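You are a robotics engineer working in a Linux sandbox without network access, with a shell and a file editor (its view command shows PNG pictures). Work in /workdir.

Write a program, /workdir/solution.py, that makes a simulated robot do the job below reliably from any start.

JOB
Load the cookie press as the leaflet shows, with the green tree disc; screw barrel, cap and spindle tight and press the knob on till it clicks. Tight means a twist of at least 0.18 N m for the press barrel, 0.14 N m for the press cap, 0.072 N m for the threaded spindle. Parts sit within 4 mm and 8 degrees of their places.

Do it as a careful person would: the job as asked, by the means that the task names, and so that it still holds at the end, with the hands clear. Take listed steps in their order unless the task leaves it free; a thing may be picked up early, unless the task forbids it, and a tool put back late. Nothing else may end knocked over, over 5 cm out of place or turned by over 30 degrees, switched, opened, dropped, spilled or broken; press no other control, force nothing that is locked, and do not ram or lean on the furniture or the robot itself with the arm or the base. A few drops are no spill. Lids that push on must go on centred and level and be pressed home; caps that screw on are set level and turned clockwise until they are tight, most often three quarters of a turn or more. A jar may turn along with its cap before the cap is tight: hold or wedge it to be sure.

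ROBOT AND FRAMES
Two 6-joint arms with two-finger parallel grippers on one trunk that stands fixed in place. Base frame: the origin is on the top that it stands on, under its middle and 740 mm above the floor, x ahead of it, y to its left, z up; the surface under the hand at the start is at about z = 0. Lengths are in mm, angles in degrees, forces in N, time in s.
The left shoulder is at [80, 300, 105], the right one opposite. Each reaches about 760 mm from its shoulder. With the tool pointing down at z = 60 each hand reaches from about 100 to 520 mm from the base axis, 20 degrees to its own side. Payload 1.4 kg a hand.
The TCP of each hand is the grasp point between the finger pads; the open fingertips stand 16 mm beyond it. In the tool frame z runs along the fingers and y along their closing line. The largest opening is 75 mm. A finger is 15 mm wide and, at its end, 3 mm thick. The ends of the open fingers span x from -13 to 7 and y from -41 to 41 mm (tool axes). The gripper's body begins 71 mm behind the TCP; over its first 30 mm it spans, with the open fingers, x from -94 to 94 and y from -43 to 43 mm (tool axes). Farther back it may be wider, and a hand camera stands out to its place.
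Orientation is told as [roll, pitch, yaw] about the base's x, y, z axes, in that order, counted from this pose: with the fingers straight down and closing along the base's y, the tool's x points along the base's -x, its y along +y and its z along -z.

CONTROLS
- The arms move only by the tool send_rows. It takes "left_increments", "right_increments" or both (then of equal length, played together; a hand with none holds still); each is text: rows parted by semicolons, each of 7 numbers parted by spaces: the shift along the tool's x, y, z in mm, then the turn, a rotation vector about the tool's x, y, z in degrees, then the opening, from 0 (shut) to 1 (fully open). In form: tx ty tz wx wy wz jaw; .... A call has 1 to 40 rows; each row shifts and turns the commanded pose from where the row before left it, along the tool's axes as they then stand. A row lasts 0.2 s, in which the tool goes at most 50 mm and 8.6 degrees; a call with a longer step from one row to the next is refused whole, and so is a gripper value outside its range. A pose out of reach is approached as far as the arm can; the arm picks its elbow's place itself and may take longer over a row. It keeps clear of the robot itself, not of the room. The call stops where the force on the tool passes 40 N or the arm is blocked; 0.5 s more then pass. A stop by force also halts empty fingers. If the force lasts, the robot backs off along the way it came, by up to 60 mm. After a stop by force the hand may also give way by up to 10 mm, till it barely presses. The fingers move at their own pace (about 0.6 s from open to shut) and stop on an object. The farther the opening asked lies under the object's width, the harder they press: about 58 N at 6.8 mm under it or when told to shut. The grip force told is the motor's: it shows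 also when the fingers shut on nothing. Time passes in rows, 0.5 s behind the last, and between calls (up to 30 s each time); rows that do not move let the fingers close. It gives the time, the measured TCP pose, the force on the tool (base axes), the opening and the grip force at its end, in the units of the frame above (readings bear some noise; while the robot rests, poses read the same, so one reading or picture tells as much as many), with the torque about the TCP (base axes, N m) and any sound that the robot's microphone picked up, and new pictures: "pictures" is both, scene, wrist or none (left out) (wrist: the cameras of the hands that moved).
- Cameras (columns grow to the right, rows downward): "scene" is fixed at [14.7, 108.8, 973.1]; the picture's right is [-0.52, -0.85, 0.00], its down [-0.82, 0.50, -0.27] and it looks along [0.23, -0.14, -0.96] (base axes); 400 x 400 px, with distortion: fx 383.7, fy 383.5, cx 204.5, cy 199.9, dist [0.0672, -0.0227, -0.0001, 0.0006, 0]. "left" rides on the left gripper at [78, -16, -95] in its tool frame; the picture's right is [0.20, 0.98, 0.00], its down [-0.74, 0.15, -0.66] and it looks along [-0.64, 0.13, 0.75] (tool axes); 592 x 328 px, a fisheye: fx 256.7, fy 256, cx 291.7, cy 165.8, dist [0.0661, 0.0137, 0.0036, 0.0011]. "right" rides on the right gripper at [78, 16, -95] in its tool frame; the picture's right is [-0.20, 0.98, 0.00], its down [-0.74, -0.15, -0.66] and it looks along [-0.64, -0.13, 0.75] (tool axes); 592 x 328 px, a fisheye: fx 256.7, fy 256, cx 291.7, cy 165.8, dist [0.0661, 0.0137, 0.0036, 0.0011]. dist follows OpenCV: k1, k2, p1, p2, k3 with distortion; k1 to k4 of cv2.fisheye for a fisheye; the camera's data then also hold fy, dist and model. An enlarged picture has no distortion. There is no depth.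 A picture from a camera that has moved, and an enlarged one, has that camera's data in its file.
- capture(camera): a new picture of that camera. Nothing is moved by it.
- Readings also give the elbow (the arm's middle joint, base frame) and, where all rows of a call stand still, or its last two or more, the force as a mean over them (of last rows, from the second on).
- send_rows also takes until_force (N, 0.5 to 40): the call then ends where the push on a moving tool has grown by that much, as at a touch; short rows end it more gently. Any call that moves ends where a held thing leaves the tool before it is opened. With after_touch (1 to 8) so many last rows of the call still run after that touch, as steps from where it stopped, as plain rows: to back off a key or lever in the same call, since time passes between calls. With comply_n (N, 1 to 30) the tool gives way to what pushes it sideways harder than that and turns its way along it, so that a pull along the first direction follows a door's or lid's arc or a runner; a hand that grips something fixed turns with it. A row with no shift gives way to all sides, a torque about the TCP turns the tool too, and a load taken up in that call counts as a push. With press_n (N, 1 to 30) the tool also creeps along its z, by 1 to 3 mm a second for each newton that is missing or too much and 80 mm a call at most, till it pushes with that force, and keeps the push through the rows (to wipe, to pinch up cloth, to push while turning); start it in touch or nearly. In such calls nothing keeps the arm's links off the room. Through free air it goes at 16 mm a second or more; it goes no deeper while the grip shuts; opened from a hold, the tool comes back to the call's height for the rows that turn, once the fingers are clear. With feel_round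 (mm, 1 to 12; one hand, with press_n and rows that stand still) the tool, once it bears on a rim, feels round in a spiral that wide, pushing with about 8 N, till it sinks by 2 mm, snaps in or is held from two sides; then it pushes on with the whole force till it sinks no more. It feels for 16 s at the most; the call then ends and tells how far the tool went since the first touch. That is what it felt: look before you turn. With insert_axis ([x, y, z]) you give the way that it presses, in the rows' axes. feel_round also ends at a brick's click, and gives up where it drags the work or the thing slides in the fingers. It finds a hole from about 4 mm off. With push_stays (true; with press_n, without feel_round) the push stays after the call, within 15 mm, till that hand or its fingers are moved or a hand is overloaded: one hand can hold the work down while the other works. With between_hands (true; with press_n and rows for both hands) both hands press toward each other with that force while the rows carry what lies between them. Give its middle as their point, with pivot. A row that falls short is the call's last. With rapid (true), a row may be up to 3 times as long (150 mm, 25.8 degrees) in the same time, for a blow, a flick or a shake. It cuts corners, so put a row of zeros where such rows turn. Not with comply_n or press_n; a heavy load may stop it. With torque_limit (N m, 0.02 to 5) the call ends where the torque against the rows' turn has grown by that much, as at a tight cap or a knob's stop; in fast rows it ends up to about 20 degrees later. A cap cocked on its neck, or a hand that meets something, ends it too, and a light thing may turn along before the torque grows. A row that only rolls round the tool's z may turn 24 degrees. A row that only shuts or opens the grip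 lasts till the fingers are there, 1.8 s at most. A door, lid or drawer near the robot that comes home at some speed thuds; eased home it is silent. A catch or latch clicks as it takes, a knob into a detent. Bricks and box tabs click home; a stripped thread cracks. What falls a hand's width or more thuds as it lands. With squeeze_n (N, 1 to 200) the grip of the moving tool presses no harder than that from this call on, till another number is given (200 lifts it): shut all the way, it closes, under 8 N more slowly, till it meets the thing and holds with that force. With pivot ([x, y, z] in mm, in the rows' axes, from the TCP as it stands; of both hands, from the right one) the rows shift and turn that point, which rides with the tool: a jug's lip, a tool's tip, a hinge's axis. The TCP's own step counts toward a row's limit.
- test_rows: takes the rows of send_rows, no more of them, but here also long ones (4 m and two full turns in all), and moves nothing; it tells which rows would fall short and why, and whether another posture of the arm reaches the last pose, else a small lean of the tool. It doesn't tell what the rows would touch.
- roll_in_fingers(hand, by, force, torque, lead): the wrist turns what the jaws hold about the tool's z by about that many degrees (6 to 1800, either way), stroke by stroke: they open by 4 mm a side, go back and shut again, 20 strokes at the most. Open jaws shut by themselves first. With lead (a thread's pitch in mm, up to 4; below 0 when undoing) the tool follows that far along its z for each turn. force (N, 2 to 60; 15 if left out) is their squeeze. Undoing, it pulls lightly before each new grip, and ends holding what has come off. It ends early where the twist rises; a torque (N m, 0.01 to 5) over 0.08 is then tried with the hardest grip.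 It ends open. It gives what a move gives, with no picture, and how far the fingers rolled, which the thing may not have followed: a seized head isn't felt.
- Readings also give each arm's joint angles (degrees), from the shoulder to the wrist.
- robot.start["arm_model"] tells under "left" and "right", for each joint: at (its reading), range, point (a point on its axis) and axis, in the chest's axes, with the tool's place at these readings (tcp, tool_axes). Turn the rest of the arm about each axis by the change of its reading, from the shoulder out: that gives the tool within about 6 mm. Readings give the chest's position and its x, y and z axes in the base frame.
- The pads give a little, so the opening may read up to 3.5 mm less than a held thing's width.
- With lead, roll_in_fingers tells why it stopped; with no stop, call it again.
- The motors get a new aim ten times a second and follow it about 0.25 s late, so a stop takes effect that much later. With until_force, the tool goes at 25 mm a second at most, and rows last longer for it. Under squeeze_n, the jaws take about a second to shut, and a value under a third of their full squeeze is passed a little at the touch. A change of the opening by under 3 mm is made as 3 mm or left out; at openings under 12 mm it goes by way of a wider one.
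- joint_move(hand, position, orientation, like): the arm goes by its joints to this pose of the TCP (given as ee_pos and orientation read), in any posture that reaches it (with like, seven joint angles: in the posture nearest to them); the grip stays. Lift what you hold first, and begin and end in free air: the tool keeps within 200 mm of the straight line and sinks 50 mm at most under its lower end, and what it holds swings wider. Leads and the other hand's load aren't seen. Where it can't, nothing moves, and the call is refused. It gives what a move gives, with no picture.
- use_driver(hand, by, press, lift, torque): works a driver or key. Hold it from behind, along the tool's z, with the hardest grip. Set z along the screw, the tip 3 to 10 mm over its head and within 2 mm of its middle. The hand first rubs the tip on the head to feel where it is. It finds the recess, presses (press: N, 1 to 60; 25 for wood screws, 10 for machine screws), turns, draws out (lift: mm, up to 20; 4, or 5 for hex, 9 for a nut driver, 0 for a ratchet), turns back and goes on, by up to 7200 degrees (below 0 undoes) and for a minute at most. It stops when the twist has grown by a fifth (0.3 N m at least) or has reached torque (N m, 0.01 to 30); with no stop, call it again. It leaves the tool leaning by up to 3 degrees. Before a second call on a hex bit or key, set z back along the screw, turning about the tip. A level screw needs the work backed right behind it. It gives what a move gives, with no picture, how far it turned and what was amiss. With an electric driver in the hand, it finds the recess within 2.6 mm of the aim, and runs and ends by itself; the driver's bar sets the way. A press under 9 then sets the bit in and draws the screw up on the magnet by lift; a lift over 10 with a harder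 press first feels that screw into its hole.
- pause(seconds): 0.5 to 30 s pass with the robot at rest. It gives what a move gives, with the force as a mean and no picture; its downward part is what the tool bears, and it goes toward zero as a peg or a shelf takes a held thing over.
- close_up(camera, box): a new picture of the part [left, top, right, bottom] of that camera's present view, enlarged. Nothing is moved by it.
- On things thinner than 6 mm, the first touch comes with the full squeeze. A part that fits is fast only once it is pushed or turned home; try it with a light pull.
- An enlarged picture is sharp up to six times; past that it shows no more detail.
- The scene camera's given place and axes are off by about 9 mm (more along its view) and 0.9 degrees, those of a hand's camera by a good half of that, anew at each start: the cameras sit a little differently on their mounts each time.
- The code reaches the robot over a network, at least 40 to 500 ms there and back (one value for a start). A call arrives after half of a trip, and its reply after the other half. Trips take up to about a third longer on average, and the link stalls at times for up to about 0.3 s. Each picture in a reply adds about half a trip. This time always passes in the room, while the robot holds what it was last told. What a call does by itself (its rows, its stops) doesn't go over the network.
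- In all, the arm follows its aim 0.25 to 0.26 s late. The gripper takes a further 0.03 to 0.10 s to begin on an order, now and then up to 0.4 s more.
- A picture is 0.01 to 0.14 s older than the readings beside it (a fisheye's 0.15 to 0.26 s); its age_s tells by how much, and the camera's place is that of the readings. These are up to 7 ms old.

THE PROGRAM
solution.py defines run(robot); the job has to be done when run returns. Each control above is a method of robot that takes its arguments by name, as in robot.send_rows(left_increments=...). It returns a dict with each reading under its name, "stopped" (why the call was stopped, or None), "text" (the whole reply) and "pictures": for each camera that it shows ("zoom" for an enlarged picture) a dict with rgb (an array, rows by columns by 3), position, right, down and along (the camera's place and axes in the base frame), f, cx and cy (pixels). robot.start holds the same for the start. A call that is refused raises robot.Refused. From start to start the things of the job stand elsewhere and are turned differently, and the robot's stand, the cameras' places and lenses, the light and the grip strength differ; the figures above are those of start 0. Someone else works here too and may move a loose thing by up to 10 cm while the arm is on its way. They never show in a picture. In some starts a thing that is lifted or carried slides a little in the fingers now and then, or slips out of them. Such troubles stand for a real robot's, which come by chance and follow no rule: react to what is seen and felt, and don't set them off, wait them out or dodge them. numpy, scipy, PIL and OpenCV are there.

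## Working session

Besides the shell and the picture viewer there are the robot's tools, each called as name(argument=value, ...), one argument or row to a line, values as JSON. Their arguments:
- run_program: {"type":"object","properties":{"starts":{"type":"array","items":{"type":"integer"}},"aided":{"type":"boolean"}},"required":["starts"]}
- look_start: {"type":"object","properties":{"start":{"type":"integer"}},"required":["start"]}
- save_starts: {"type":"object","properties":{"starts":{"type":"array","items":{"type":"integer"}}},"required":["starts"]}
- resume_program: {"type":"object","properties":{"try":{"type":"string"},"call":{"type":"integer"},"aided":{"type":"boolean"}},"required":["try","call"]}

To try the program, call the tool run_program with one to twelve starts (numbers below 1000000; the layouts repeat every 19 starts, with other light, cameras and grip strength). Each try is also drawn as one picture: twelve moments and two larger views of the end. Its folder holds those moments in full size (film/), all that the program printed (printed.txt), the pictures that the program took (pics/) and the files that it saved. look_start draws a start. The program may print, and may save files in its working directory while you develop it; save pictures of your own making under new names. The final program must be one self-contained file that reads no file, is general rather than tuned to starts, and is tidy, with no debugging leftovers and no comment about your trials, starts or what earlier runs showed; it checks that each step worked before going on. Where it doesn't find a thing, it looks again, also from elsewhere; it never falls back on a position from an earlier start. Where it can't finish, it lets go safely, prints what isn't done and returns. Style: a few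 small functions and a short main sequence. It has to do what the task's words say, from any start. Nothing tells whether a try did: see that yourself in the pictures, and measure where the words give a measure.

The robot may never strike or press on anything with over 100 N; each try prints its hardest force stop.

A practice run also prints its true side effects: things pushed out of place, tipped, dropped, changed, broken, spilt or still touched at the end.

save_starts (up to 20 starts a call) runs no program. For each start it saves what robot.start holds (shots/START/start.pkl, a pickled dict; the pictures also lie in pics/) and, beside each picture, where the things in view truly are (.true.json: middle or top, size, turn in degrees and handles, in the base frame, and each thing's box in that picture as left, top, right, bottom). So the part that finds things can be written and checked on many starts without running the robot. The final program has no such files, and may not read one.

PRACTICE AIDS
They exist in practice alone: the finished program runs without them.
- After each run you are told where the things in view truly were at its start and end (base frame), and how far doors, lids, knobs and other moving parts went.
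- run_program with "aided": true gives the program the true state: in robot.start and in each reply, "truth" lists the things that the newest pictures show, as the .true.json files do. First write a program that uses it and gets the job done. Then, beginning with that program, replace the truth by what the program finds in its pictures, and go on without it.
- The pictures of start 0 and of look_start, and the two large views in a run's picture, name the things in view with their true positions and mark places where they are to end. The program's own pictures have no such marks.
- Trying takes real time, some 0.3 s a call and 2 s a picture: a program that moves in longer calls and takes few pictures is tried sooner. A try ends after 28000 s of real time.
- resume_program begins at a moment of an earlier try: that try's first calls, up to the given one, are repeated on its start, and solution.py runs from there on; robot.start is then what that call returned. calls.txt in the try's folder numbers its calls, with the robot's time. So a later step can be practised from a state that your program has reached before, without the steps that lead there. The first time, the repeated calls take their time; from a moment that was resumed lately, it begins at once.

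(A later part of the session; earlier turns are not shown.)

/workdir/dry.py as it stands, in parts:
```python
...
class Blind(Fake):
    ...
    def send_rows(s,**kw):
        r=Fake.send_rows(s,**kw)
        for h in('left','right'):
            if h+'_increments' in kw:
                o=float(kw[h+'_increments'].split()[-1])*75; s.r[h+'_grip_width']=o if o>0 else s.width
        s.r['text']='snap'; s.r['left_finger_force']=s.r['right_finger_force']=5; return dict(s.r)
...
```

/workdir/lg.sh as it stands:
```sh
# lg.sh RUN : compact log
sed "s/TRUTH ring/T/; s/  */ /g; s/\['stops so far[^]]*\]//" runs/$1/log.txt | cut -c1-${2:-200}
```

```bash
cd /workdir; sh lg.sh 035_start66 220 | sed -n '/DOUGH/,$p' | head -50; cat src/e_fit.py
```

```text
>> assemble 207 DOUGH cpu 91
<< stance left score 15.5 pitch 20 aside False
 #208 563.6 l n14 [273.3, 221.6, 135.1] [-2.1, -21.9, 5.4] F [1.75, -1.58, 2.7] [0.03, 0.08, 0.08] w 74.9 0.1 
 fit f209_063_dough find_near [0.49, 0.49] at [285.2 233.1 8.9] moved [0.1 0.4 0.3] tilt 1.1 by 0.5 | T [296. 227. 47.] t0 y63
 #210 566.2 l n5 [280.7, 223.1, 116.2] [-2.0, -21.4, 5.4] F [-1.23, -1.6, 2.47] [0.02, 0.03, 0.09] w 54.9 0.1 
 #211 572.1 l n26 [283.3, 222.1, 116.7] [-1.8, -21.3, 5.3] F [-3.3, 1.5, -2.2] [0.0, 0.02, -0.01] w 54.9 0.0 
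 #212 574.3 l n7 [291.5, 222.6, 89.4] [-1.7, -21.1, 5.2] F [-0.89, -1.4, 2.57] [0.06, 0.08, 0.07] w 54.9 0.0 
 #213 580.3 l n26 [292.9, 223.3, 91.4] [-2.0, -21.6, 5.5] F [1.6, -1.1, 2.5] [0.0, -0.02, 0.01] w 54.9 0.0 
 #214 583.4 l n7 {'squeeze_n': 6} [292.2, 223.2, 90.8] [-2.0, -21.4, 5.4] F [0.38, -0.39, 0.46] [0.01, -0.05, 0.0] w 32.2 0.6 stopped in row 4 (left hand): the held thing left the tool; the commanded pose is now the meas
!! dough: the left arm was stopped (stopped in row 4 (left hand): the held thing left the tool; the commanded pose is now the measured one)
>> withdraw 214 left
 #215 585.4 l n6 [292.2, 223.2, 90.8] [-2.0, -21.4, 5.4] F [-0.41, -0.18, 0.32] [0.01, 0.02, 0.0] w 32.2 0.8 
 #216 587.1 l n4 [292.2, 223.1, 90.8] [-1.9, -21.4, 5.4] F [-0.01, -0.35, 0.37] [-0.03, 0.0, 0.01] w 44.2 0.1 
 #217 589.1 l n6 [282.6, 222.5, 119.7] [-2.2, -21.4, 5.5] F [0.53, 0.73, -3.49] [-0.08, -0.03, -0.06] w 44.2 0.1 
>> withdraw 217 right
<< stance left score 15.5 pitch 20 aside False
 #218 590.8 l n4 [277.0, 222.1, 137.0] [-2.0, -21.6, 5.2] F [-0.79, 1.66, -3.08] [-0.08, -0.03, -0.05] w 74.9 0.1 
 fit f219_064_dough find_near [0.31, 0.49] at [310.4 238. -5.8] moved [ 21.1 4. -14.8] tilt 5.2 by 6.2 | T [296. 228. 47.] t0 y62
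<< stance left score 15.5 pitch 20 aside False
 #220 593.2 l n4 [288.1, 223.7, 119.9] [-1.4, -27.5, 4.7] F [2.82, -0.43, 2.08] [-0.11, 0.07, 0.03] w 74.9 0.1 
 fit f221_065_dough find_near [0.47, 0.47] at [309.2 237.7 -2.5] moved [-0.4 -0.2 3.4] tilt 3.9 by 1.3 | T [296. 228. 47.] t0 y62
 #222 595.7 l n4 [298.2, 225.0, 102.9] [-1.1, -26.0, 5.0] F [0.36, -1.45, 2.18] [0.06, 0.04, 0.08] w 54.1 0.0 
 #223 601.7 l n26 [299.6, 224.5, 106.0] [-1.2, -26.4, 5.2] F [-2.5, 1.0, -3.7] [-0.01, -0.01, -0.01] w 54.1 0.0 
 #224 603.8 l n7 [310.4, 225.7, 79.4] [-1.2, -26.3, 5.2] F [-0.86, -1.38, 2.82] [0.06, 0.05, 0.07] w 54.1 0.0 
 #225 607.2 l n7 {'squeeze_n': 6} [309.9, 225.8, 78.5] [-1.2, -26.2, 5.1] F [1.18, -1.54, 0.79] [0.07, 0.03, 0.06] w 33.0 0.6 
!! dough: the dough is not where it should be
>> withdraw 225 left
 #226 609.2 l n6 [310.0, 225.8, 78.6] [-1.2, -26.2, 5.1] F [1.06, -1.24, -0.35] [0.03, 0.03, 0.07] w 33.0 0.0 
 #227 610.9 l n4 [310.1, 225.0, 77.8] [-1.1, -26.1, 5.0] F [-3.27, 0.79, -1.9] [-0.02, 0.02, 0.04] w 45.0 0.1 
 #228 612.9 l n6 [298.8, 223.8, 108.5] [-1.4, -26.7, 5.0] F [0.63, 1.63, -3.52] [-0.05, -0.04, -0.11] w 45.0 0.0 
>> withdraw 228 right
>> search 228 dough
 #229 616.6 l n14 [210.8, 450.8, 289.0] [-1.1, -38.5, 48.9] F [1.38, -0.53, -3.42] [0.08, -0.05, 0.09] w 74.9 0.0 
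 #230 620.2 l n14 [317.4, 280.7, 159.8] [-0.1, -2.6, -13.6] F [-2.79, -0.12, -1.47] [0.08, -0.03, 0.05] w 74.9 0.1 
 #232 624.2 l n14 [201.4, 301.4, 169.1] [13.9, -6.5, -77.8] F [0.89, 0.56, 2.69] [-0.02, 0.06, 0.06] w 74.9 0.0 
 #233 630.1 l n26 [205.9, 299.2, 168.9] [14.6, -6.9, -77.9] F [-1.1, -0.4, -0.5] [0.0, 0.0, 0.01] w 74.9 0.1 
 #235 634.1 l n14 [225.0, 281.2, 161.6] [-0.5, -6.5, -7.5] F [-2.81, -0.25, -3.89] [0.08, -0.07, -0.06] w 74.9 0.0 
 #236 640.1 l n26 [221.9, 282.3, 161.2] [-0.5, -5.9, -7.2] F [0.3, -0.5, -1.1] [0.02, 0.01, -0.02] w 74.9 0.1 
 #238 643.3 l n10 [248.0, 100.6, 161.6] [-2.1, -2.6, -21.0] F [-3.04, 2.84, -2.65] [-0.03, 0.0, -0.07] w 74.9 0.0 
 #240 647.8 l n16 [206.6, 37.6, 173.3] [25.4, -7.5, -97.5] F [1.3, -4.43, 3.04] [0.02, 0.11, 0.02] w 74.9 0.0 
 #242 651.8 l n14 [141.1, 88.1, 277.6] [-3.2, -37.0, -34.3] F [1.09, 1.13, -4.1] [-0.09, -0.01, -0.08] w 74.9 0.0 
 #244 655.2 l n11 [222.2, 156.9, 200.0] [-39.9, -35.5, 20.9] F [-0.09, 0.58, 2.2] [0.13, 0.03, 0.03] w 74.9 0.0 
 #246 659.7 l n17 [285.5, 326.8, 278.4] [33.3, -31.4, -79.4] F [-0.37, -2.36, -3.11] [0.09, -0.04, 0.1] w 74.9 0.0 
 #248 665.3 l n22 [210.7, 451.8, 287.3] [-0.8, -37.9, 48.7] F [0.03, -1.74, -5.23] [0.02, -0.07, -0.12] w 74.9 0.1 
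 #249 668.9 r n14 [304.1, -297.7, 162.5] [-1.2, 0.6, 13.2] F [-0.13, 0.4, 2.2] [-0.02, -0.04, -0.07] w 74.9 0.2 
 #250 674.9 r n26 [304.8, -301.2, 162.3] [-2.1, 0.7, 12.7] F [0.1, 0.6, -0.1] [-0.02, 0.01, 0.01] w 74.9 0.0 
 #252 678.8 r n14 [192.2, -318.2, 164.9] [-12.6, -2.4, 76.6] F [0.51, -0.06, 1.94] [0.09, 0.02, -0.06] w 74.9 0.2 
 #254 682.8 r n14 [205.8, -298.5, 159.8] [-1.9, -1.9, 6.9] F [-2.77, -0.11, -3.46] [-0.05, 0.01, 0.07] w 74.9 0.1 
 #256 686.0 r n10 [243.2, -126.4, 160.1] [-1.7, 0.7, 20.4] F [-3.65, -3.41, -2.94] [0.03, 0.04, 0.07] w 74.9 0.0 
 #257 692.0 r n26 [248.1, -126.7, 160.3] [-2.2, -0.3, 20.3] F [-0.3, 0.0, 0.2] [-0.03, 0.01, -0.04] w 74.9 0.1 
# ---------------------------------------------------------------- fitting parts to pictures

BINS = 81       # offsets at which an edge is looked for
# The match of each part where an enlarged picture shows it plainly, and the shares of that which tell
# that it is there at all, and where it is when it is known to be there.
PLAIN = {"ring": 0.35, "disc": 0.48, "barrel": 0.38, "dough": 0.49, "piston": 0.5, "cap": 0.58, "spindle": 0.38,
         "knob": 0.5}
SURELY, FAINTLY = 0.74, 0.54


def evidence(part, view, others, reach):
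    """For each edge point that the view shows: how the picture changes across it, within reach mm.

    Returns the edge strengths by offset, the points, and the directions of the offsets.
    """
    points, directions = part.edges(view.eye, 2.0)
    seen = view.clear(view.project(points))
    for body in dict.fromkeys([part, *others]):
        if seen.any():
            seen[seen] = ~body.hides(points[seen], view.eye)
    points, directions = points[seen], directions[seen]
    dent = part.frame[:3, :3] @ part.dent
    points = points - np.outer((points - part.at(0)) @ dent, unit(dent))
    pixels, normals = view.project(points), unit(np.cross(directions, view.eye - points))
    if not len(points):
        return np.zeros((0, BINS)), points, normals
    square = unit(view.project(points + directions) - pixels) @ [[0, 1], [-1, 0]]
    scale = np.sum((view.project(points + normals) - pixels) * square, -1)
    spots = pixels[:, None] + (square * scale[:, None])[:, None] * np.linspace(-reach, reach, BINS)[:, None]
    blur = max(np.median(np.abs(scale)) * reach / 16, 0.6 * view.grain)
    gx, gy = (cv2.remap(slope, spots.astype(np.float32), None, cv2.INTER_LINEAR) for slope in view.slopes(blur))
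    crossing = norm(gx * square[:, None, :1] + gy * square[:, None, 1:])
    running = norm(gy * square[:, None, :1] - gx * square[:, None, 1:])
    strength = np.maximum(crossing - 1.5 * running, 0) * view.clear(spots)
    return np.sqrt(strength / (strength + 0.15)), points, normals


def match(parts, views, others, reach):
    """How well the parts' edges meet those in the views, against what lies within reach mm of them."""
    strength = np.concatenate([evidence(part, view, [*parts, *others], reach)[0] for part in parts for view in views])
    middle = strength[:, BINS // 2 - 6:BINS // 2 + 7]
    return np.sum(middle.max(1) - np.median(strength, 1)) / (len(strength) + 25 * len(views))


def fit(parts, views, shift, tilt, pivot, others=(), rounds=(1, 0.5, 0.25, 0.12)):
    """Moves parts, as one body, to where their edges best meet those in the views.

    They may lie off by about shift along and tilt about the pivot's axes.
    """
    spread, random = np.r_[shift * np.ones(3), tilt * np.ones(3)] + 1e-3, np.random.default_rng(0)
    size = max(norm(part.middle - pivot[:3, 3]) + max(part.height / 2, part.radius) for part in parts)
    gone = np.zeros(6)
    for share in rounds:
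        scatter = spread * share
        reach = max(2.5 * scatter[:3].max() + np.radians(scatter[3:].max()) * size, 1.5)
        found = [evidence(part, view, [*parts, *others], reach) for part in parts for view in views]
        strength, points, normals = map(np.concatenate, zip(*found))
        if len(strength) < 20:
            return
        table = np.pad(strength - np.percentile(strength, 30, axis=1, keepdims=True), ((0, 0), (1, 1)))
        levers = np.radians(np.cross(points - pivot[:3, 3], normals))
        slopes = np.c_[normals @ pivot[:3, :3], levers @ pivot[:3, :3]] * (BINS - 1) / 2 / reach
        step, cover = np.zeros(6), np.diag(scatter ** 2)
        for _ in range(8):
            steps = random.multivariate_normal(step, cover, 400, method="eigh")
            bins = np.clip(steps @ slopes.T + (BINS + 2) / 2, 0, BINS + 1).astype(int)
            merit = table[np.arange(len(table)), bins].mean(1)
            best = steps[np.argsort(merit - 0.002 * np.sum(((gone + steps) / spread) ** 2, -1))[-30:]]
            step, cover = best.mean(0), np.cov(best.T) + 0.05 * cover
        gone += step
        motion = pivot @ pose(step[:3], turn(step[3:])) @ np.linalg.inv(pivot)
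        pivot = motion @ pivot
        for part in parts:
            part.frame = motion @ part.frame


def sight(parts, views, shift, tilt, pivot, others, least=FAINTLY):
    """Fits parts to enlarged pictures, first close by and then farther off. False if these don't show them."""
    start = [part.frame for part in parts]
    best, carried = (least * PLAIN[parts[0].name], start), np.linalg.inv(start[0]) @ pivot
    for scale in (1, 3):
        if scale > 1:
            fit(parts, views, scale * np.array(shift), scale * np.array(tilt), pivot, others, (1, 0.6, 0.35))
        fit(parts, views, shift, tilt, parts[0].frame @ carried, others)
        gone = np.linalg.solve(pivot, parts[0].frame @ carried)[:3, 3]
        merit = match(parts, views, others, 3) - 0.01 * norm(gone / shift) - 0.005 * (scale - 1)
        best = max(best, (merit, [part.frame for part in parts]), key=lambda option: option[0])
        for part, frame in zip(parts, start):
            part.frame = frame
    for part, frame in zip(parts, best[1]):
        part.frame = frame
    return best[1] is not start
```

```bash
cd /workdir; cat > solution.py <<'EOF'
def run(robot):
    def jaw(w, n=3, **k):
        r = robot.send_rows(left_increments=";".join(["0 0 0 0 0 0 %.4f" % (w / 75)] * n), **k)
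        print(w, k, r["left_grip_width"], r["left_finger_force"], r["clock"], r["stopped"])
        return r
    for rep in range(3):
        for w in (45, 41, 37, 33.5):
            jaw(w)
        jaw(33.5)
        jaw(50)
        jaw(38.5); jaw(35); jaw(50)
    for rep in range(3):
        jaw(0, 6, squeeze_n=2); jaw(0, 3); jaw(50)
    for rep in range(3):
        jaw(0, 6, squeeze_n=3); jaw(0, 3); jaw(50)
EOF
```

```text
(no output)
```

resume_program(
  try="035_start68",
  call=209,
)

```text
start 68: the program ran to its end; ended at 689 s after 45 calls; force stops 0; side effects: press dough broken; picture: runs/036_start68/film.png
truly, at the start (base frame, mm): press nose ring middle [231.0, 2.0, 11.0], turned -69.0 degrees; tree disc middle [235.0, 160.0, 23.0], turned -90.0 degrees; chilled dough log middle [346.0, 193.0, 47.0], turned 10.0 degrees; piston middle [268.0, -185.0, 19.0], turned 37.0 degrees; press barrel middle [398.0, 26.0, 24.0], turned -23.0 degrees; press cap middle [362.0, -121.0, 21.0], turned -22.0 degrees; threaded spindle middle [340.0, -250.0, 62.0], turned -90.0 degrees; press knob middle [240.0, -250.0, 18.0], turned -90.0 degrees; parts board middle [290.0, -200.0, 18.0], turned -90.0 degrees; star disc middle [235.0, 222.0, 23.0], turned -90.0 degrees; disc board middle [290.0, 160.0, 11.0], turned -90.0 degrees; leaflet middle [545.0, -93.0, 133.0], turned -85.0 degrees; cross disc middle [235.0, 98.0, 23.0], turned -90.0 degrees
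truly, at the end (base frame, mm): press nose ring middle [227.0, -8.0, 11.0], turned -106.0 degrees; chilled dough log middle [346.0, 193.0, 47.0], turned 9.0 degrees; piston middle [268.0, -185.0, 19.0], turned 37.0 degrees; press barrel middle [227.0, -8.0, 65.0], turned 16.0 degrees; press cap middle [362.0, -121.0, 21.0], turned -22.0 degrees; threaded spindle middle [340.0, -250.0, 62.0], turned -90.0 degrees; press knob middle [240.0, -250.0, 18.0], turned -90.0 degrees; disc board middle [290.0, 160.0, 11.0], turned -90.0 degrees; star disc middle [235.0, 222.0, 23.0], turned -90.0 degrees; cross disc middle [235.0, 98.0, 23.0], turned -90.0 degrees; leaflet middle [545.0, -93.0, 133.0], turned -85.0 degrees; parts board middle [290.0, -200.0, 18.0], turned -90.0 degrees
45 {} 45.1 0.0 618.9 None
41 {} 40.9 0.0 620.2 None
37 {} 35.6 1.7 621.4 None
33.5 {} 32.3 4.5 622.8 None
33.5 {} 32.3 4.8 624.1 None
50 {} 50.4 0.0 625.5 None
38.5 {} 38.5 0.1 626.9 None
35 {} 28.6 16.7 628.7 None
50 {} 49.5 0.1 630.1 None
45 {} 44.7 0.0 631.5 None
41 {} 40.7 0.0 632.8 None
37 {} 36.5 0.0 634.0 None
33.5 {} 33.4 0.4 635.8 None
33.5 {} 33.4 0.1 637.0 None
50 {} 50.4 0.1 638.4 None
38.5 {} 38.5 0.1 639.9 None
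35 {} 35.4 0.1 641.1 None
50 {} 50.4 0.1 642.5 None
45 {} 45.3 0.1 644.0 None
41 {} 41.4 0.0 645.4 None
37 {} 37.4 0.0 646.7 None
33.5 {} 33.4 0.4 647.9 None
33.5 {} 33.4 0.2 649.1 None
50 {} 50.4 0.0 650.6 None
38.5 {} 38.5 0.1 651.8 None
35 {} 35.4 0.0 653.0 None
50 {} 50.4 0.1 654.5 None
0 {'squeeze_n': 2} 27.5 6.5 657.5 None
0 {} 27.5 6.2 658.7 None
50 {} 50.6 0.0 660.2 None
0 {'squeeze_n': 2} 29.3 3.2 663.2 None
0 {} 29.3 3.8 664.4 None
50 {} 50.4 0.1 665.9 None
0 {'squeeze_n': 2} 31.5 1.6 668.9 None
0 {} 31.5 1.6 670.1 None
50 {} 50.6 0.1 671.6 None
0 {'squeeze_n': 3} 28.6 3.8 674.6 None
0 {} 28.6 4.9 675.9 None
50 {} 50.6 0.2 677.3 None
0 {'squeeze_n': 3} 28.6 4.5 680.3 None
0 {} 28.6 4.5 681.6 None
50 {} 50.6 0.1 683.0 None
0 {'squeeze_n': 3} 28.6 4.1 686.0 None
0 {} 28.6 4.1 687.3 None
50 {} 50.6 0.0 688.7 None
```

```bash
cd /workdir; cat > solution.py <<'EOF'
def run(robot):
    def jaw(w, n=3, **k):
        r = robot.send_rows(left_increments=";".join(["0 0 0 0 0 0 %.4f" % (w / 75)] * n), **k)
        return "%.1f/%.1f%s" % (r["left_grip_width"], r["left_finger_force"], "!" if r["stopped"] else "")
    jaw(41, squeeze_n=3)
    for rep in range(25):
        print(jaw(37.5), jaw(34), jaw(34), jaw(41), end=" | ")
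EOF
```

```text
(no output)
```

resume_program(
  try="035_start68",
  call=209,
)

```text
start 68: the program ran to its end; ended at 748 s after 101 calls; force stops 0; side effects: press dough broken; picture: runs/037_start68/film.png
truly, at the start (base frame, mm): press nose ring middle [231.0, 2.0, 11.0], turned -69.0 degrees; tree disc middle [235.0, 160.0, 23.0], turned -90.0 degrees; chilled dough log middle [346.0, 193.0, 47.0], turned 10.0 degrees; piston middle [268.0, -185.0, 19.0], turned 37.0 degrees; press barrel middle [398.0, 26.0, 24.0], turned -23.0 degrees; press cap middle [362.0, -121.0, 21.0], turned -22.0 degrees; threaded spindle middle [340.0, -250.0, 62.0], turned -90.0 degrees; press knob middle [240.0, -250.0, 18.0], turned -90.0 degrees; parts board middle [290.0, -200.0, 18.0], turned -90.0 degrees; star disc middle [235.0, 222.0, 23.0], turned -90.0 degrees; disc board middle [290.0, 160.0, 11.0], turned -90.0 degrees; leaflet middle [545.0, -93.0, 133.0], turned -85.0 degrees; cross disc middle [235.0, 98.0, 23.0], turned -90.0 degrees
truly, at the end (base frame, mm): press nose ring middle [227.0, -8.0, 11.0], turned -106.0 degrees; chilled dough log middle [346.0, 193.0, 47.0], turned 9.0 degrees; piston middle [268.0, -185.0, 19.0], turned 37.0 degrees; press barrel middle [227.0, -8.0, 65.0], turned 16.0 degrees; press cap middle [362.0, -121.0, 21.0], turned -22.0 degrees; threaded spindle middle [340.0, -250.0, 62.0], turned -90.0 degrees; press knob middle [240.0, -250.0, 18.0], turned -90.0 degrees; disc board middle [290.0, 160.0, 11.0], turned -90.0 degrees; star disc middle [235.0, 222.0, 23.0], turned -90.0 degrees; cross disc middle [235.0, 98.0, 23.0], turned -90.0 degrees; leaflet middle [545.0, -93.0, 133.0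], turned -85.0 degrees; parts board middle [290.0, -200.0, 18.0], turned -90.0 degrees
37.6/0.5 34.1/1.1! 34.3/0.0 41.4/0.1 | 37.4/0.0 34.5/0.1 34.5/0.6 41.4/0.1 | 37.4/0.0 33.4/0.4 33.4/0.4 41.6/0.1 | 37.4/0.0 33.7/0.6 33.7/0.7 40.7/0.1 | 36.5/0.1 32.8/0.6 32.8/0.8 40.7/0.0 | 36.7/0.0 33.0/0.6 33.0/0.7 40.9/0.1 | 37.0/0.1 33.9/0.3 33.9/0.1 40.9/0.0 | 37.0/0.0 33.0/0.5 33.0/0.8 40.9/0.1 | 38.1/0.0 34.1/0.4 34.1/0.3 41.1/0.0 | 37.2/0.0 33.2/0.3 33.2/0.9 41.1/0.0 | 37.2/0.1 33.2/0.7 33.2/0.9 41.4/0.0 | 37.4/0.0 33.4/0.8 33.4/0.2 41.4/0.0 | 37.4/0.0 34.3/0.6 34.3/0.5 41.4/0.0 | 37.4/0.0 33.4/1.0 33.4/0.5 41.6/0.1 | 35.6/0.0 32.6/0.9 32.6/0.7 41.6/0.0 | 37.4/0.0 33.7/0.6 33.7/0.4 40.7/0.0 | 36.5/0.1 33.7/0.6 33.7/0.2 40.7/0.1 | 37.6/0.0 33.7/0.1 33.7/0.6 40.7/0.0 | 36.7/0.0 32.8/0.3 32.8/0.4 40.7/0.1 | 36.7/0.1 33.0/1.0 33.0/1.2 40.9/0.0 | 37.0/0.0 33.0/0.7 33.0/0.4 41.1/0.1 | 37.2/0.2 33.2/0.4 33.2/0.2 41.1/0.0 | 37.2/0.0 33.2/0.6 33.2/0.8 41.4/0.1 | 37.4/0.0 34.3/0.1 34.3/0.3 41.4/0.1 | 37.4/0.0 34.3/0.5 34.3/1.0 41.4/0.2 |
```

```bash
cd /workdir; cat > solution.py <<'EOF'
def run(robot):
    def jaw(w, n=3, **k):
        r = robot.send_rows(left_increments=";".join(["0 0 0 0 0 0 %.4f" % (w / 75)] * n), **k)
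        return "%.1f/%.1f%s" % (r["left_grip_width"], r["left_finger_force"], "!" if r["stopped"] else "")
    jaw(42, squeeze_n=2)
    for rep in range(40):
        print(jaw(0, 5), end=" | "); jaw(42)
EOF
```

```text
(no output)
```

resume_program(
  try="035_start68",
  call=209,
)

```text
start 68: the program ran to its end; ended at 760 s after 81 calls; force stops 0; side effects: press dough broken; picture: runs/038_start68/film.png
truly, at the start (base frame, mm): press nose ring middle [231.0, 2.0, 11.0], turned -69.0 degrees; tree disc middle [235.0, 160.0, 23.0], turned -90.0 degrees; chilled dough log middle [346.0, 193.0, 47.0], turned 10.0 degrees; piston middle [268.0, -185.0, 19.0], turned 37.0 degrees; press barrel middle [398.0, 26.0, 24.0], turned -23.0 degrees; press cap middle [362.0, -121.0, 21.0], turned -22.0 degrees; threaded spindle middle [340.0, -250.0, 62.0], turned -90.0 degrees; press knob middle [240.0, -250.0, 18.0], turned -90.0 degrees; parts board middle [290.0, -200.0, 18.0], turned -90.0 degrees; star disc middle [235.0, 222.0, 23.0], turned -90.0 degrees; disc board middle [290.0, 160.0, 11.0], turned -90.0 degrees; leaflet middle [545.0, -93.0, 133.0], turned -85.0 degrees; cross disc middle [235.0, 98.0, 23.0], turned -90.0 degrees
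truly, at the end (base frame, mm): press nose ring middle [227.0, -8.0, 11.0], turned -106.0 degrees; chilled dough log middle [346.0, 192.0, 47.0], turned 9.0 degrees; piston middle [268.0, -185.0, 19.0], turned 37.0 degrees; press barrel middle [227.0, -8.0, 65.0], turned 16.0 degrees; press cap middle [362.0, -121.0, 21.0], turned -22.0 degrees; threaded spindle middle [340.0, -250.0, 62.0], turned -90.0 degrees; press knob middle [240.0, -250.0, 18.0], turned -90.0 degrees; disc board middle [290.0, 160.0, 11.0], turned -90.0 degrees; star disc middle [235.0, 222.0, 23.0], turned -90.0 degrees; cross disc middle [235.0, 98.0, 23.0], turned -90.0 degrees; leaflet middle [545.0, -93.0, 133.0], turned -85.0 degrees; parts board middle [290.0, -200.0, 18.0], turned -90.0 degrees
34.5/2.3 | 34.1/2.6 | 33.0/4.0 | 34.5/2.6 | 33.2/3.6 | 33.2/3.6 | 34.5/2.0 | 30.1/2.4 | 33.0/1.8 | 31.5/2.6 | 33.0/1.5 | 31.5/2.7 | 33.0/1.6 | 31.5/2.9 | 32.8/1.7 | 31.5/3.2 | 32.8/1.4 | 31.5/2.6 | 33.0/1.7 | 31.5/2.5 | 32.8/1.7 | 31.5/2.5 | 30.4/4.0 | 32.8/1.6 | 31.5/2.0 | 32.8/1.7 | 31.5/3.4 | 32.8/1.2 | 31.5/2.5 | 32.8/1.5 | 31.5/3.0 | 32.8/2.1 | 31.5/2.4 | 32.8/1.0 | 31.5/2.8 | 32.8/1.5 | 31.5/3.0 | 30.4/3.9 | 32.8/1.6 | 31.2/3.4 |
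```

```bash
cd /workdir; cat > solution.py <<'EOF'
def run(robot):
    def jaw(w, n=3, **k):
        r = robot.send_rows(left_increments=";".join(["0 0 0 0 0 0 %.4f" % (w / 75)] * n), **k)
        return "%.0f/%.1f%s" % (r["left_grip_width"], r["left_finger_force"], "!" if r["stopped"] else "")
    jaw(50, squeeze_n=1)
    for rep in range(100):
        print(jaw(0, 6), end=" "); jaw(48+rep%7*0.5)
EOF
```

```text
(no output)
```

resume_program(
  try="035_start68",
  call=209,
)

```text
start 68: the program ran to its end; ended at 1032 s after 201 calls; force stops 0; side effects: none; picture: runs/039_start68/film.png
truly, at the start (base frame, mm): press nose ring middle [231.0, 2.0, 11.0], turned -69.0 degrees; tree disc middle [235.0, 160.0, 23.0], turned -90.0 degrees; chilled dough log middle [346.0, 193.0, 47.0], turned 10.0 degrees; piston middle [268.0, -185.0, 19.0], turned 37.0 degrees; press barrel middle [398.0, 26.0, 24.0], turned -23.0 degrees; press cap middle [362.0, -121.0, 21.0], turned -22.0 degrees; threaded spindle middle [340.0, -250.0, 62.0], turned -90.0 degrees; press knob middle [240.0, -250.0, 18.0], turned -90.0 degrees; parts board middle [290.0, -200.0, 18.0], turned -90.0 degrees; star disc middle [235.0, 222.0, 23.0], turned -90.0 degrees; disc board middle [290.0, 160.0, 11.0], turned -90.0 degrees; leaflet middle [545.0, -93.0, 133.0], turned -85.0 degrees; cross disc middle [235.0, 98.0, 23.0], turned -90.0 degrees
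truly, at the end (base frame, mm): press nose ring middle [227.0, -8.0, 11.0], turned -106.0 degrees; chilled dough log middle [347.0, 192.0, 47.0], turned 2.0 degrees; piston middle [268.0, -185.0, 19.0], turned 37.0 degrees; press barrel middle [227.0, -8.0, 65.0], turned 16.0 degrees; press cap middle [362.0, -121.0, 21.0], turned -22.0 degrees; threaded spindle middle [340.0, -250.0, 62.0], turned -90.0 degrees; press knob middle [240.0, -250.0, 18.0], turned -90.0 degrees; disc board middle [290.0, 160.0, 11.0], turned -90.0 degrees; star disc middle [235.0, 222.0, 23.0], turned -90.0 degrees; cross disc middle [235.0, 98.0, 23.0], turned -90.0 degrees; leaflet middle [545.0, -93.0, 133.0], turned -85.0 degrees; parts board middle [290.0, -200.0, 18.0], turned -90.0 degrees
36/1.2 34/2.1 36/1.4 36/1.4 36/1.1 35/2.1 34/2.3 35/2.4 34/2.2 35/2.0 36/0.4 37/0.6 33/4.7 34/2.6 34/2.5 36/1.2 36/0.9 36/1.2 33/4.3 37/0.5 34/2.6 35/2.0 34/3.0 34/1.6 37/0.4 34/2.4 33/4.3 36/0.9 34/1.8 34/2.7 34/2.1 36/1.6 37/0.6 34/3.1 34/2.3 34/2.1 34/2.5 34/1.9 36/1.1 37/1.2 32/4.5 34/2.5 34/3.2 36/1.2 37/0.3 36/0.9 36/1.6 34/2.5 36/0.9 34/2.2 34/2.7 34/1.7 36/2.2 37/1.2 33/3.5 34/3.4 34/1.9 36/1.5 36/1.6 36/1.3 36/1.3 34/3.4 33/4.7 36/1.1 34/2.2 35/2.0 36/1.3 28/10.0 30/4.7 33/1.1 31/2.4 33/1.5 33/1.2 33/1.5 32/1.1 31/2.8 32/1.1 33/1.2 31/3.0 32/1.1 34/0.6 31/2.8 31/2.9 31/2.9 33/1.7 31/2.7 32/1.3 33/0.6 30/3.7 29/4.8 31/2.4 33/1.4 32/1.7 33/1.5 33/1.2 31/4.1 31/2.3 31/2.8 31/2.3 33/0.9
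```

```bash
cd /workdir; cat > solution.py <<'EOF'
def run(robot):
    def jaw(w, n=3, **k):
        r = robot.send_rows(left_increments=";".join(["0 0 0 0 0 0 %.4f" % (w / 75)] * n), **k)
        return "%.1f/%.1f%s" % (r["left_grip_width"], r["left_finger_force"], "!" if r["stopped"] else "")
    jaw(50, squeeze_n=1)
    for rep in range(24):
        print(jaw(0, 6, squeeze_n=1), jaw(0, 4, squeeze_n=2), jaw(0, 4, squeeze_n=3), jaw(0, 4, squeeze_n=4), end=" | "); jaw(48+rep%7*0.5)
EOF
```

```text
(no output)
```

resume_program(
  try="035_start68",
  call=209,
)

```text
start 68: the program ran to its end; ended at 837 s after 121 calls; force stops 0; side effects: press dough broken; picture: runs/040_start68/film.png
truly, at the start (base frame, mm): press nose ring middle [231.0, 2.0, 11.0], turned -69.0 degrees; tree disc middle [235.0, 160.0, 23.0], turned -90.0 degrees; chilled dough log middle [346.0, 193.0, 47.0], turned 10.0 degrees; piston middle [268.0, -185.0, 19.0], turned 37.0 degrees; press barrel middle [398.0, 26.0, 24.0], turned -23.0 degrees; press cap middle [362.0, -121.0, 21.0], turned -22.0 degrees; threaded spindle middle [340.0, -250.0, 62.0], turned -90.0 degrees; press knob middle [240.0, -250.0, 18.0], turned -90.0 degrees; parts board middle [290.0, -200.0, 18.0], turned -90.0 degrees; star disc middle [235.0, 222.0, 23.0], turned -90.0 degrees; disc board middle [290.0, 160.0, 11.0], turned -90.0 degrees; leaflet middle [545.0, -93.0, 133.0], turned -85.0 degrees; cross disc middle [235.0, 98.0, 23.0], turned -90.0 degrees
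truly, at the end (base frame, mm): press nose ring middle [227.0, -8.0, 11.0], turned -106.0 degrees; chilled dough log middle [347.0, 193.0, 47.0], turned 3.0 degrees; piston middle [268.0, -185.0, 19.0], turned 37.0 degrees; press barrel middle [227.0, -8.0, 65.0], turned 16.0 degrees; press cap middle [362.0, -121.0, 21.0], turned -22.0 degrees; threaded spindle middle [340.0, -250.0, 62.0], turned -90.0 degrees; press knob middle [240.0, -250.0, 18.0], turned -90.0 degrees; disc board middle [290.0, 160.0, 11.0], turned -90.0 degrees; star disc middle [235.0, 222.0, 23.0], turned -90.0 degrees; cross disc middle [235.0, 98.0, 23.0], turned -90.0 degrees; leaflet middle [545.0, -93.0, 133.0], turned -85.0 degrees; parts board middle [290.0, -200.0, 18.0], turned -90.0 degrees
36.3/1.2 31.7/5.9 31.7/5.6 31.7/5.9 | 36.1/1.1 36.1/1.6 31.9/6.1 31.7/5.7 | 36.1/1.2 36.1/1.0 31.0/6.6 31.0/6.5 | 36.3/1.3 28.4/3.1 28.6/6.5 28.6/6.4 | 33.9/0.8 30.1/3.9 30.1/3.8 30.1/4.0 | 29.5/5.4 29.5/5.0 29.5/4.8 29.5/5.1 | 31.0/3.3 31.0/2.5 31.0/2.7 31.0/2.9 | 31.7/2.5 31.7/2.4 31.7/2.4 26.6/7.8 | 31.9/1.1 27.5/5.5 27.5/5.4 27.5/5.6 | 28.2/4.5 28.2/4.7 28.2/4.4 28.2/3.9 | 30.6/1.7 30.6/1.5 23.1/17.6 24.0/7.1 | 28.2/0.8 23.8/7.5 22.4/8.1 22.7/6.9 | 24.4/3.1 24.4/3.2 24.4/3.3 24.4/3.2 | 25.7/2.0 25.7/1.4 22.7/7.7 22.9/6.8 | 26.0/1.4 26.0/1.3 23.1/5.9 23.1/5.9 | 26.4/0.8 23.1/5.7 23.1/5.7 23.1/5.4 | 26.4/1.0 23.3/5.3 23.3/5.4 23.3/5.2 | 24.0/4.3 24.0/3.4 24.0/4.0 24.0/3.5 | 23.1/6.5 22.0/7.3 22.4/6.9 22.4/6.5 | 25.5/1.2 25.5/1.4 24.9/1.9 24.9/1.4 | 23.3/3.7 23.3/3.9 23.3/4.6 23.3/3.7 | 24.9/2.0 24.9/2.0 24.9/2.8 22.0/7.3 | 26.2/0.3 21.1/16.7 22.4/6.3 22.4/6.3 | 21.6/10.5 22.2/6.4 22.2/6.7 22.2/6.2 |
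```

```bash
cd /workdir; ls -d runs/*_start3 runs/*_start41 runs/*_start60 runs/*_start6 runs/*_start44 runs/*_start63; for r in $(ls -d runs/*_start3 runs/*_start41 runs/*_start60 | tail -3); do [ -f $r/log.txt ] && (echo $r; sh lg.sh $(basename $r) 170 | sed -n '/DOUGH/,/PISTON/p' | grep -v "n26" | head -40); done
```

```text
runs/006_start3
runs/006_start6
runs/025_start3
runs/025_start6
runs/027_start3
runs/027_start6
runs/029_start41
runs/029_start44
runs/033_start60
runs/033_start63
runs/027_start3
>> assemble 157 DOUGH cpu 77
<< stance left score 12.5 pitch 125 aside False
<< stance left score 12.5 pitch 125 aside False
 #159 402.9 l n12 [388.3, 194.5, 56.5] [6.2, -33.8, -12.1] F [0.14, 0.07, 2.49] [-0.02, 0.12, -0.08] w 74.6 0.0 
 fit f161_059_dough [0.52, 0.52] at [428.9 192.1 18.1] moved [3.4 0.9 1.8] tilt 90.4 by 1.6 | T [457. 194. 19.] t90 y-97
 #162 411.1 l n5 [408.1, 199.5, 42.9] [5.8, -32.1, -11.4] F [-5.63, 1.23, -0.48] [0.09, 0.06, 0.09] w 54.6 0.0 
 #165 424.9 l n6 [423.1, 200.5, 21.1] [6.3, -32.2, -11.6] F [-3.13, -0.34, 1.2] [0.03, 0.06, 0.08] w 54.6 0.0 
 #166 428.1 l n7 {'squeeze_n': 4} [424.3, 199.2, 21.2] [6.2, -32.4, -11.7] F [-2.4, 0.4, 0.68] [0.0, -0.04, 0.06] w 33.0 4.1 
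 #167 430.6 l n9 [422.4, 201.3, 69.5] [6.2, -31.6, -11.6] F [0.87, -0.92, -5.0] [0.02, -0.12, 0.06] w 32.8 3.2 
 fit f168_060_dough [0.41, 0.42] at [505. 180.7 64.8] moved [ 0.2 -2.1 1.3] tilt 87.1 by 1.8 | T [453. 196. 54.] t113 y-143
<< take left w 32.8 | T [453. 196. 54.] t113 y-143
>> put_in 168 dough left
<< astray [ 1.5 79.8 0.4] | T [ -7. -13. 179.] t159 y-91
<< vantages right score 15.5
 #172 457.3 r n13 [163.3, -85.8, 173.3] [29.2, -27.7, -11.8] F [0.26, 1.47, 2.7] [-0.12, 0.05, 0.06] w 75.0 0.1 
<< watcher right dist 240 slant 65 ease 26 side 41
 fit f173_061_dough [0.39, 0.39] at [267. -47.6 144. ] moved [0.7 0.7 3.3] tilt 4.0 by 3.7 | T [ -7. -13. 179.] t159 y-91
 fit f174_062_dough [0.21, 0.22] at [261.3 -43.8 136.2] moved [-5.7 2.3 -7.9] tilt 5.9 by 2.1 | T [ -7. -13. 179.] t159 y-91
 fit f174_063_dough [0.21, 0.2] at [266.4 -47.9 144.3] moved [-0.9 -2. 0.2] tilt 6.4 by 2.5 | T [ -7. -13. 179.] t159 y-91
 fit f174_064_ring [0.25, 0.34] at [270.8 -51.9 8.6] moved [ 6.6 -1.2 7.2] tilt 0.4 by 0.4 | T [260. -46. 11.] t0 y-127
 fit f174_065_ring FAILED [0.18, 0.18] at [271.6 -52.1 8.6] moved [0. 0. 0.] tilt 0.0 by 0.0 | T [260. -46. 11.] t0 y-127
<< look True est [ -4.6 4.5 135.4] drift [ 6.3 -3.4 7.4] | T [ -7. -13. 179.] t159 y-91
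<< astray [ 6.5 12.4 4. ] | T [ -7. -13. 179.] t159 y-91
 #175 462.4 l n5 [275.7, -37.1, 203.6] [3.5, 57.4, 64.4] F [-0.62, -0.41, 1.46] [0.2, 0.0, 0.04] w 32.8 3.7 
 fit f177_066_dough [0.38, 0.35] at [277.2 -42.4 138.6] moved [3.4 6. 6.6] tilt 6.9 by 6.7 | T [ -1. -15. 168.] t155 y-90
 fit f178_067_dough [0.2, 0.38] at [239.3 -14.5 137. ] moved [-35.1 21.7 -2.6] tilt 15.1 by 10.1 | T [ -1. -15. 168.] t155 y-90
 fit f178_068_dough [0.33, 0.39] at [277.9 -41.2 134.5] moved [12.1 -0.7 -5.2] tilt 15.7 by 17.0 | T [ -1. -15. 168.] t155 y-90
 fit f178_069_ring FAILED [0.18, 0.2] at [271.6 -52.1 8.6] moved [0. 0. 0.] tilt 0.0 by 0.0 | T [260. -46. 11.] t0 y-127
 fit f178_070_ring FAILED [0.13, 0.05] at [271.6 -52.1 8.6] moved [0. 0. 0.] tilt 0.0 by 0.0 | T [260. -46. 11.] t0 y-127
<< look False est [ 5.6 9.6 130. ] drift [ 43.5 -32.6 13. ] | T [ -1. -15. 168.] t155 y-90
 #179 474.9 r n13 [233.6, -346.1, 221.4] [-0.5, -22.9, -7.6] F [-1.87, 0.16, -4.3] [-0.04, -0.06, -0.06] w 75.0 0.1 
!! dough: the press is not where it should be
>> withdraw 179 left
 #180 476.7 l n6 [274.9, -37.5, 205.2] [3.2, 57.7, 64.2] F [-0.03, 0.36, -1.23] [0.0, -0.04, -0.04] w 32.8 3.5 
 #181 478.0 l n3 [274.9, -37.5, 205.2] [3.2, 57.7, 64.2] F [0.09, 0.41, -1.36] [0.02, -0.04, 0.0] w 32.8 3.2 
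>> withdraw 181 right
>> search 181 press
 #182 483.1 l n21 [219.3, 345.6, 212.5] [-2.4, -19.2, 11.7] F [1.8, -0.29, 2.19] [-0.06, -0.01, 0.02] w 32.8 3.1 
 #185 497.1 l n8 [296.4, 294.0, 208.2] [-1.7, -10.7, -11.1] F [-2.92, -0.03, -4.67] [-0.08, -0.05, 0.04] w 32.8 3.0 
 #187 500.0 l n10 [236.0, 126.0, 209.2] [-0.4, -10.2, -18.5] F [-2.98, 2.66, -4.7] [-0.09, 0.02, -0.09] w 32.8 3.5 
runs/029_start41
>> assemble 231 DOUGH cpu 130
<< stance left score 12.5 pitch 125 aside False
<< stance left score 12.5 pitch 125 aside False
 #233 710.9 l n12 [389.9, 195.0, 58.5] [6.4, -34.0, -12.8] F [0.09, 0.14, 2.54] [0.04, 0.14, -0.1] w 74.5 0.0 
 fit f236_075_dough find_near [0.48, 0.48] at [428.3 193.1 18.5] moved [3.1 1.9 2.4] tilt 90.4 by 1.8 | T [457. 194. 19.] t90 y-97
 #237 725.6 l n4 [407.7, 199.9, 41.8] [6.6, -32.1, -12.1] F [-5.35, 1.12, -0.49] [0.08, 0.06, 0.05] w 54.5 0.0 
 #240 739.8 l n6 [423.3, 201.5, 21.6] [6.6, -32.0, -12.2] F [-4.89, 1.11, -0.01] [0.12, 0.07, 0.1] w 54.5 0.1 
 #241 743.2 l n7 {'squeeze_n': 4} [424.7, 200.4, 21.5] [6.6, -32.4, -12.3] F [-3.01, 0.52, 0.99] [0.0, -0.03, 0.06] w 32.8 3.6 
** MOVED dough 242 [459.0, 193.0, 19.0] [454.0, 195.0, 56.0] 109
 #242 745.9 l n9 [422.6, 202.1, 69.4] [6.7, -31.9, -12.3] F [-0.33, -0.46, -4.66] [-0.01, -0.08, 0.08] w 32.8 3.3 
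 fit f243_076_dough measure_load [0.43, 0.5] at [502.2 183.9 44.2] moved [ 0.3 -0.3 -9.6] tilt 71.8 by 17.3 | T [454. 195. 56.] t109 y-140
<< take left w 32.8 | T [454. 195. 56.] t109 y-140
>> put_in 243 dough left
 #244 756.0 l n32 [260.6, -38.6, 211.8] [-1.3, 35.2, -179.3] F [-0.69, 7.52, -4.94] [-0.12, 0.14, 0.01] w 32.8 3.4 
<< astray [ 1.2 78.6 0.2] | T [ -1. 0. 176.] t177 y27
<< vantages right score 11.3
 #247 774.9 r n22 [233.2, -196.0, 200.3] [-29.9, -26.5, 112.0] F [1.01, -0.66, 3.51] [-0.06, 0.1, -0.11] w 75.1 0.0 
<< watcher right dist 290 slant 67 ease 22 side 12
 fit f250_077_ring register [0.3, 0.3] at [262.4 -49.8 2.8] moved [-2.1 0.4 0.6] tilt 0.8 by 0.8 | T [261. -46. 11.] t0 y-150
 fit f250_078_dough measure_load [0.35, 0.36] at [264.5 -50.6 138. ] moved [-0.5 -1.6 -2.3] tilt 2.4 by 2.5 | T [ -1. 1. 176.] t177 y27
 fit f250_079_dough register [0.38, 0.42] at [265.3 -50.2 137.9] moved [-0.8 0.7 -0.1] tilt 3.4 by 2.5 | T [ -1. 1. 176.] t177 y27
 fit f250_080_ring find_press [0.29, 0.29] at [258.2 -49.7 2.3] moved [-6. 0.5 -0.1] tilt 2.3 by 2.3 | T [261. -46. 11.] t0 y-150
<< look True est [ 1.7 -0. 135.9] drift [-0.4 -0.5 -0.4] | T [ -1. 1. 176.] t177 y27
<< astray [ 1.7 12.9 2.4] | T [ -1. 1. 176.] t177 y27
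 #251 787.1 l n5 [261.5, -37.8, 199.2] [-4.1, 35.4, 178.8] F [0.33, 1.53, 0.81] [0.02, 0.12, -0.04] w 32.8 3.7 
 fit f255_081_ring register [0.3, 0.3] at [258.3 -50.2 3.1] moved [-4.1 0.2 0.9] tilt 2.4 by 2.4 | T [261. -46. 11.] t0 y-150
 fit f255_082_dough measure_load [0.33, 0.29] at [261.6 -49. 126. ] moved [-0.2 -0.5 1.3] tilt 1.3 by 1.2 | T [ -2. 3. 163.] t176 y27
 fit f255_083_dough register [0.25, 0.35] at [263. -43.5 123. ] moved [-0.5 5.5 -2.9] tilt 1.7 by 2.8 | T [ -2. 3. 163.] t176 y27
 fit f255_084_ring find_press [0.24, 0.28] at [255.3 -55.4 4.9] moved [-6.9 -4.9 2.5] tilt 3.0 by 3.0 | T [261. -46. 11.] t0 y-150
<< look True est [ 0.1 6.5 121.2] drift [-2.4 -4.5 1.8] | T [ -2. 3. 163.] t176 y27
<< astray [ 6.5 -1.8 1.3] | T [ -2. 3. 163.] t176 y27
 #256 804.9 l n4 [259.4, -41.4, 201.4] [-5.0, 36.2, 178.4] F [0.61, 7.73, -4.41] [-0.03, 0.16, -0.03] w 32.8 3.3 
 fit f260_085_ring register [0.29, 0.29] at [255.3 -56.2 5.7] moved [-5.6 -0.8 1. ] tilt 2.8 by 2.8 | T [261. -46. 11.] t0 y-150
 fit f260_086_dough measure_load [0.31, 0.31] at [260. -55.9 129.4] moved [-0.8 -0.4 0.5] tilt 1.5 by 1.4 | T [ -3. -4. 166.] t175 y27
 fit f260_087_dough register [0.22, 0.34] at [261.3 -55.1 128.9] moved [-1.1 0.9 -0.5] tilt 2.4 by 3.5 | T [ -3. -4. 166.] t175 y27
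 fit f260_088_ring find_press [0.23, 0.28] at [252.4 -55.4 4.9] moved [-8.3 0.1 2.1] tilt 3.7 by 3.7 | T [261. -46. 11.] t0 y-150
<< look True est [ 0. -0.6 124.7] drift [-3.4 -3.7 1.7] | T [ -3. -4. 166.] t175 y27
<< astray [0.6 1.7 1.5] | T [ -3. -4. 166.] t175 y27
<< astray [ 0.6 124.7 1.5] | T [ -3. -4. 166.] t175 y27
 #261 824.3 l n12 [259.3, -41.6, 182.1] [-4.8, 36.8, 178.5] F [0.42, -7.4, 1.01] [0.09, 0.06, 0.01] w 32.8 3.8 
runs/033_start60
>> assemble 197 DOUGH cpu 71
<< stance left score 12.5 pitch 125 aside False
<< stance left score 12.5 pitch 125 aside False
 #198 560.3 r n32 [202.1, -450.6, 284.1] [-0.9, -36.3, -47.3] F [0.09, 0.31, -3.06] [-0.08, -0.07, 0.12] w 75.1 0.0 
 #200 570.4 l n18 [391.9, 198.6, 57.2] [6.1, -33.9, -12.1] F [0.19, -0.08, 2.31] [0.03, 0.07, -0.05] w 75.1 0.0 
 fit f201_073_dough find_near [0.52, 0.53] at [428.7 192.4 18. ] moved [3.2 0.6 1.6] tilt 90.3 by 1.6 | T [457. 194. 19.] t90 y-97
 #202 572.5 l n5 [407.5, 199.5, 44.8] [6.0, -32.5, -11.8] F [-5.72, 1.32, -0.75] [0.04, 0.11, 0.12] w 55.1 0.0 
 #205 585.9 l n6 [424.9, 201.2, 22.2] [6.6, -32.4, -11.6] F [-2.52, -0.33, 2.05] [0.05, 0.07, 0.09] w 55.1 0.2 
 #208 600.8 l n7 {'squeeze_n': 4} [423.8, 199.5, 20.9] [6.4, -32.2, -11.7] F [1.95, -0.1, 0.26] [-0.03, 0.02, -0.01] w 32.9 4.1 
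** MOVED dough 209 [458.0, 194.0, 19.0] [451.0, 197.0, 50.0] 116
 #209 603.2 l n9 [421.2, 201.8, 67.2] [6.5, -31.7, -11.5] F [0.62, -0.13, -5.16] [-0.01, -0.06, 0.03] w 32.9 2.7 
 fit f210_074_dough measure_load [0.35, 0.32] at [506.1 182.4 55.5] moved [ 2.4 -1.3 -3.1] tilt 82.6 by 6.7 | T [451. 197. 50.] t116 y-146
<< take left w 32.9 | T [451. 197. 50.] t116 y-146
>> put_in 210 dough left
 #211 612.8 l n35 [255.5, -45.4, 210.7] [-2.7, 46.3, 179.4] F [-0.03, 7.53, -4.03] [-0.12, -0.1, 0.09] w 32.9 3.2 
<< astray [ 1.9 78. 0.6] | T [ 8. -1. 180.] t158 y29
<< vantages right score 12.4
 #213 626.6 r n30 [251.6, -170.7, 183.9] [-29.9, -26.6, 124.7] F [1.98, 0.97, 2.92] [-0.1, 0.12, -0.08] w 75.1 0.1 
<< watcher right dist 245 slant 68 ease 24 side 1
 fit f214_075_ring find_press FAILED [0.1, 0.04] at [256.5 -58. 1.5] moved [0. 0. 0.] tilt 0.0 by 0.0 | T [255. -54. 11.] t0 y-131
 fit f215_076_ring register [0.35, 0.35] at [257.6 -57.2 1.8] moved [1.2 0.8 0.3] tilt 0.7 by 0.7 | T [255. -54. 11.] t0 y-131
 fit f215_077_dough measure_load [0.29, 0.35] at [272.6 -57.8 140.8] moved [ 8.3 -0.2 1.9] tilt 12.3 by 13.0 | T [ 8. 0. 179.] t158 y29
 fit f215_078_dough register FAILED [0.27, 0.28] at [272.6 -57.8 140.8] moved [0. 0. 0.] tilt 12.3 by 0.0 | T [ 8. 0. 179.] t158 y29
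 fit f215_079_ring find_press [0.29, 0.29] at [256.4 -58. 1.5] moved [-0.1 -0. 0. ] tilt 0.1 by 0.1 | T [255. -54. 11.] t0 y-131
<< look (True, True) est [ 16.1 0.2 139.2] drift [-2.8 -0.2 -0.1] | T [ 8. 0. 179.] t158 y29
<< astray [16.1 16.2 12.3] | T [ 8. 0. 179.] t158 y29
 #216 636.4 r n30 [205.2, -449.4, 282.4] [-0.6, -36.0, -47.3] F [-0.91, 1.25, -4.51] [-0.09, -0.08, 0.1] w 75.1 0.1 
!! dough: the dough has swung in the fingers
>> withdraw 216 left
 #217 638.2 l n6 [256.4, -45.8, 211.4] [-2.6, 46.2, 179.7] F [-0.08, -0.37, -0.7] [0.06, 0.0, 0.02] w 32.9 3.4 
 #218 639.4 l n3 [256.4, -45.8, 211.4] [-2.6, 46.2, 179.7] F [-0.24, -0.15, -0.67] [-0.01, 0.02, 0.0] w 32.9 3.5 
>> withdraw 218 right
>> put_in 218 dough left
 #219 649.4 l n40 [229.2, -30.4, 212.3] [-18.3, 18.2, 22.1] F [0.8, -0.1, 1.8] [0.04, -0.09, -0.07] w 32.9 3.0 
 #220 651.8 l n9 [260.4, -42.1, 216.7] [3.8, 35.1, 64.5] F [-1.71, 0.41, 0.22] [0.04, -0.12, 0.0] w 32.9 2.7 
<< astray [ 1.6 78.3 0.5] | T [ -5. -4. 177.] t173 y-92
<< vantages right score 14.8
 #222 663.2 r n18 [140.7, -96.3, 183.5] [29.2, -27.3, -11.8] F [-0.16, 1.85, 2.88] [-0.07, 0.04, 0.1] w 75.1 0.0 
<< watcher right dist 244 slant 65 ease 26 side 40
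 fit f223_080_ring find_press [0.26, 0.21] at [248.4 -62.9 1.3] moved [-8.1 -4.9 -0.2] tilt 0.3 by 0.3 | T [255. -54. 11.] t0 y-131
```

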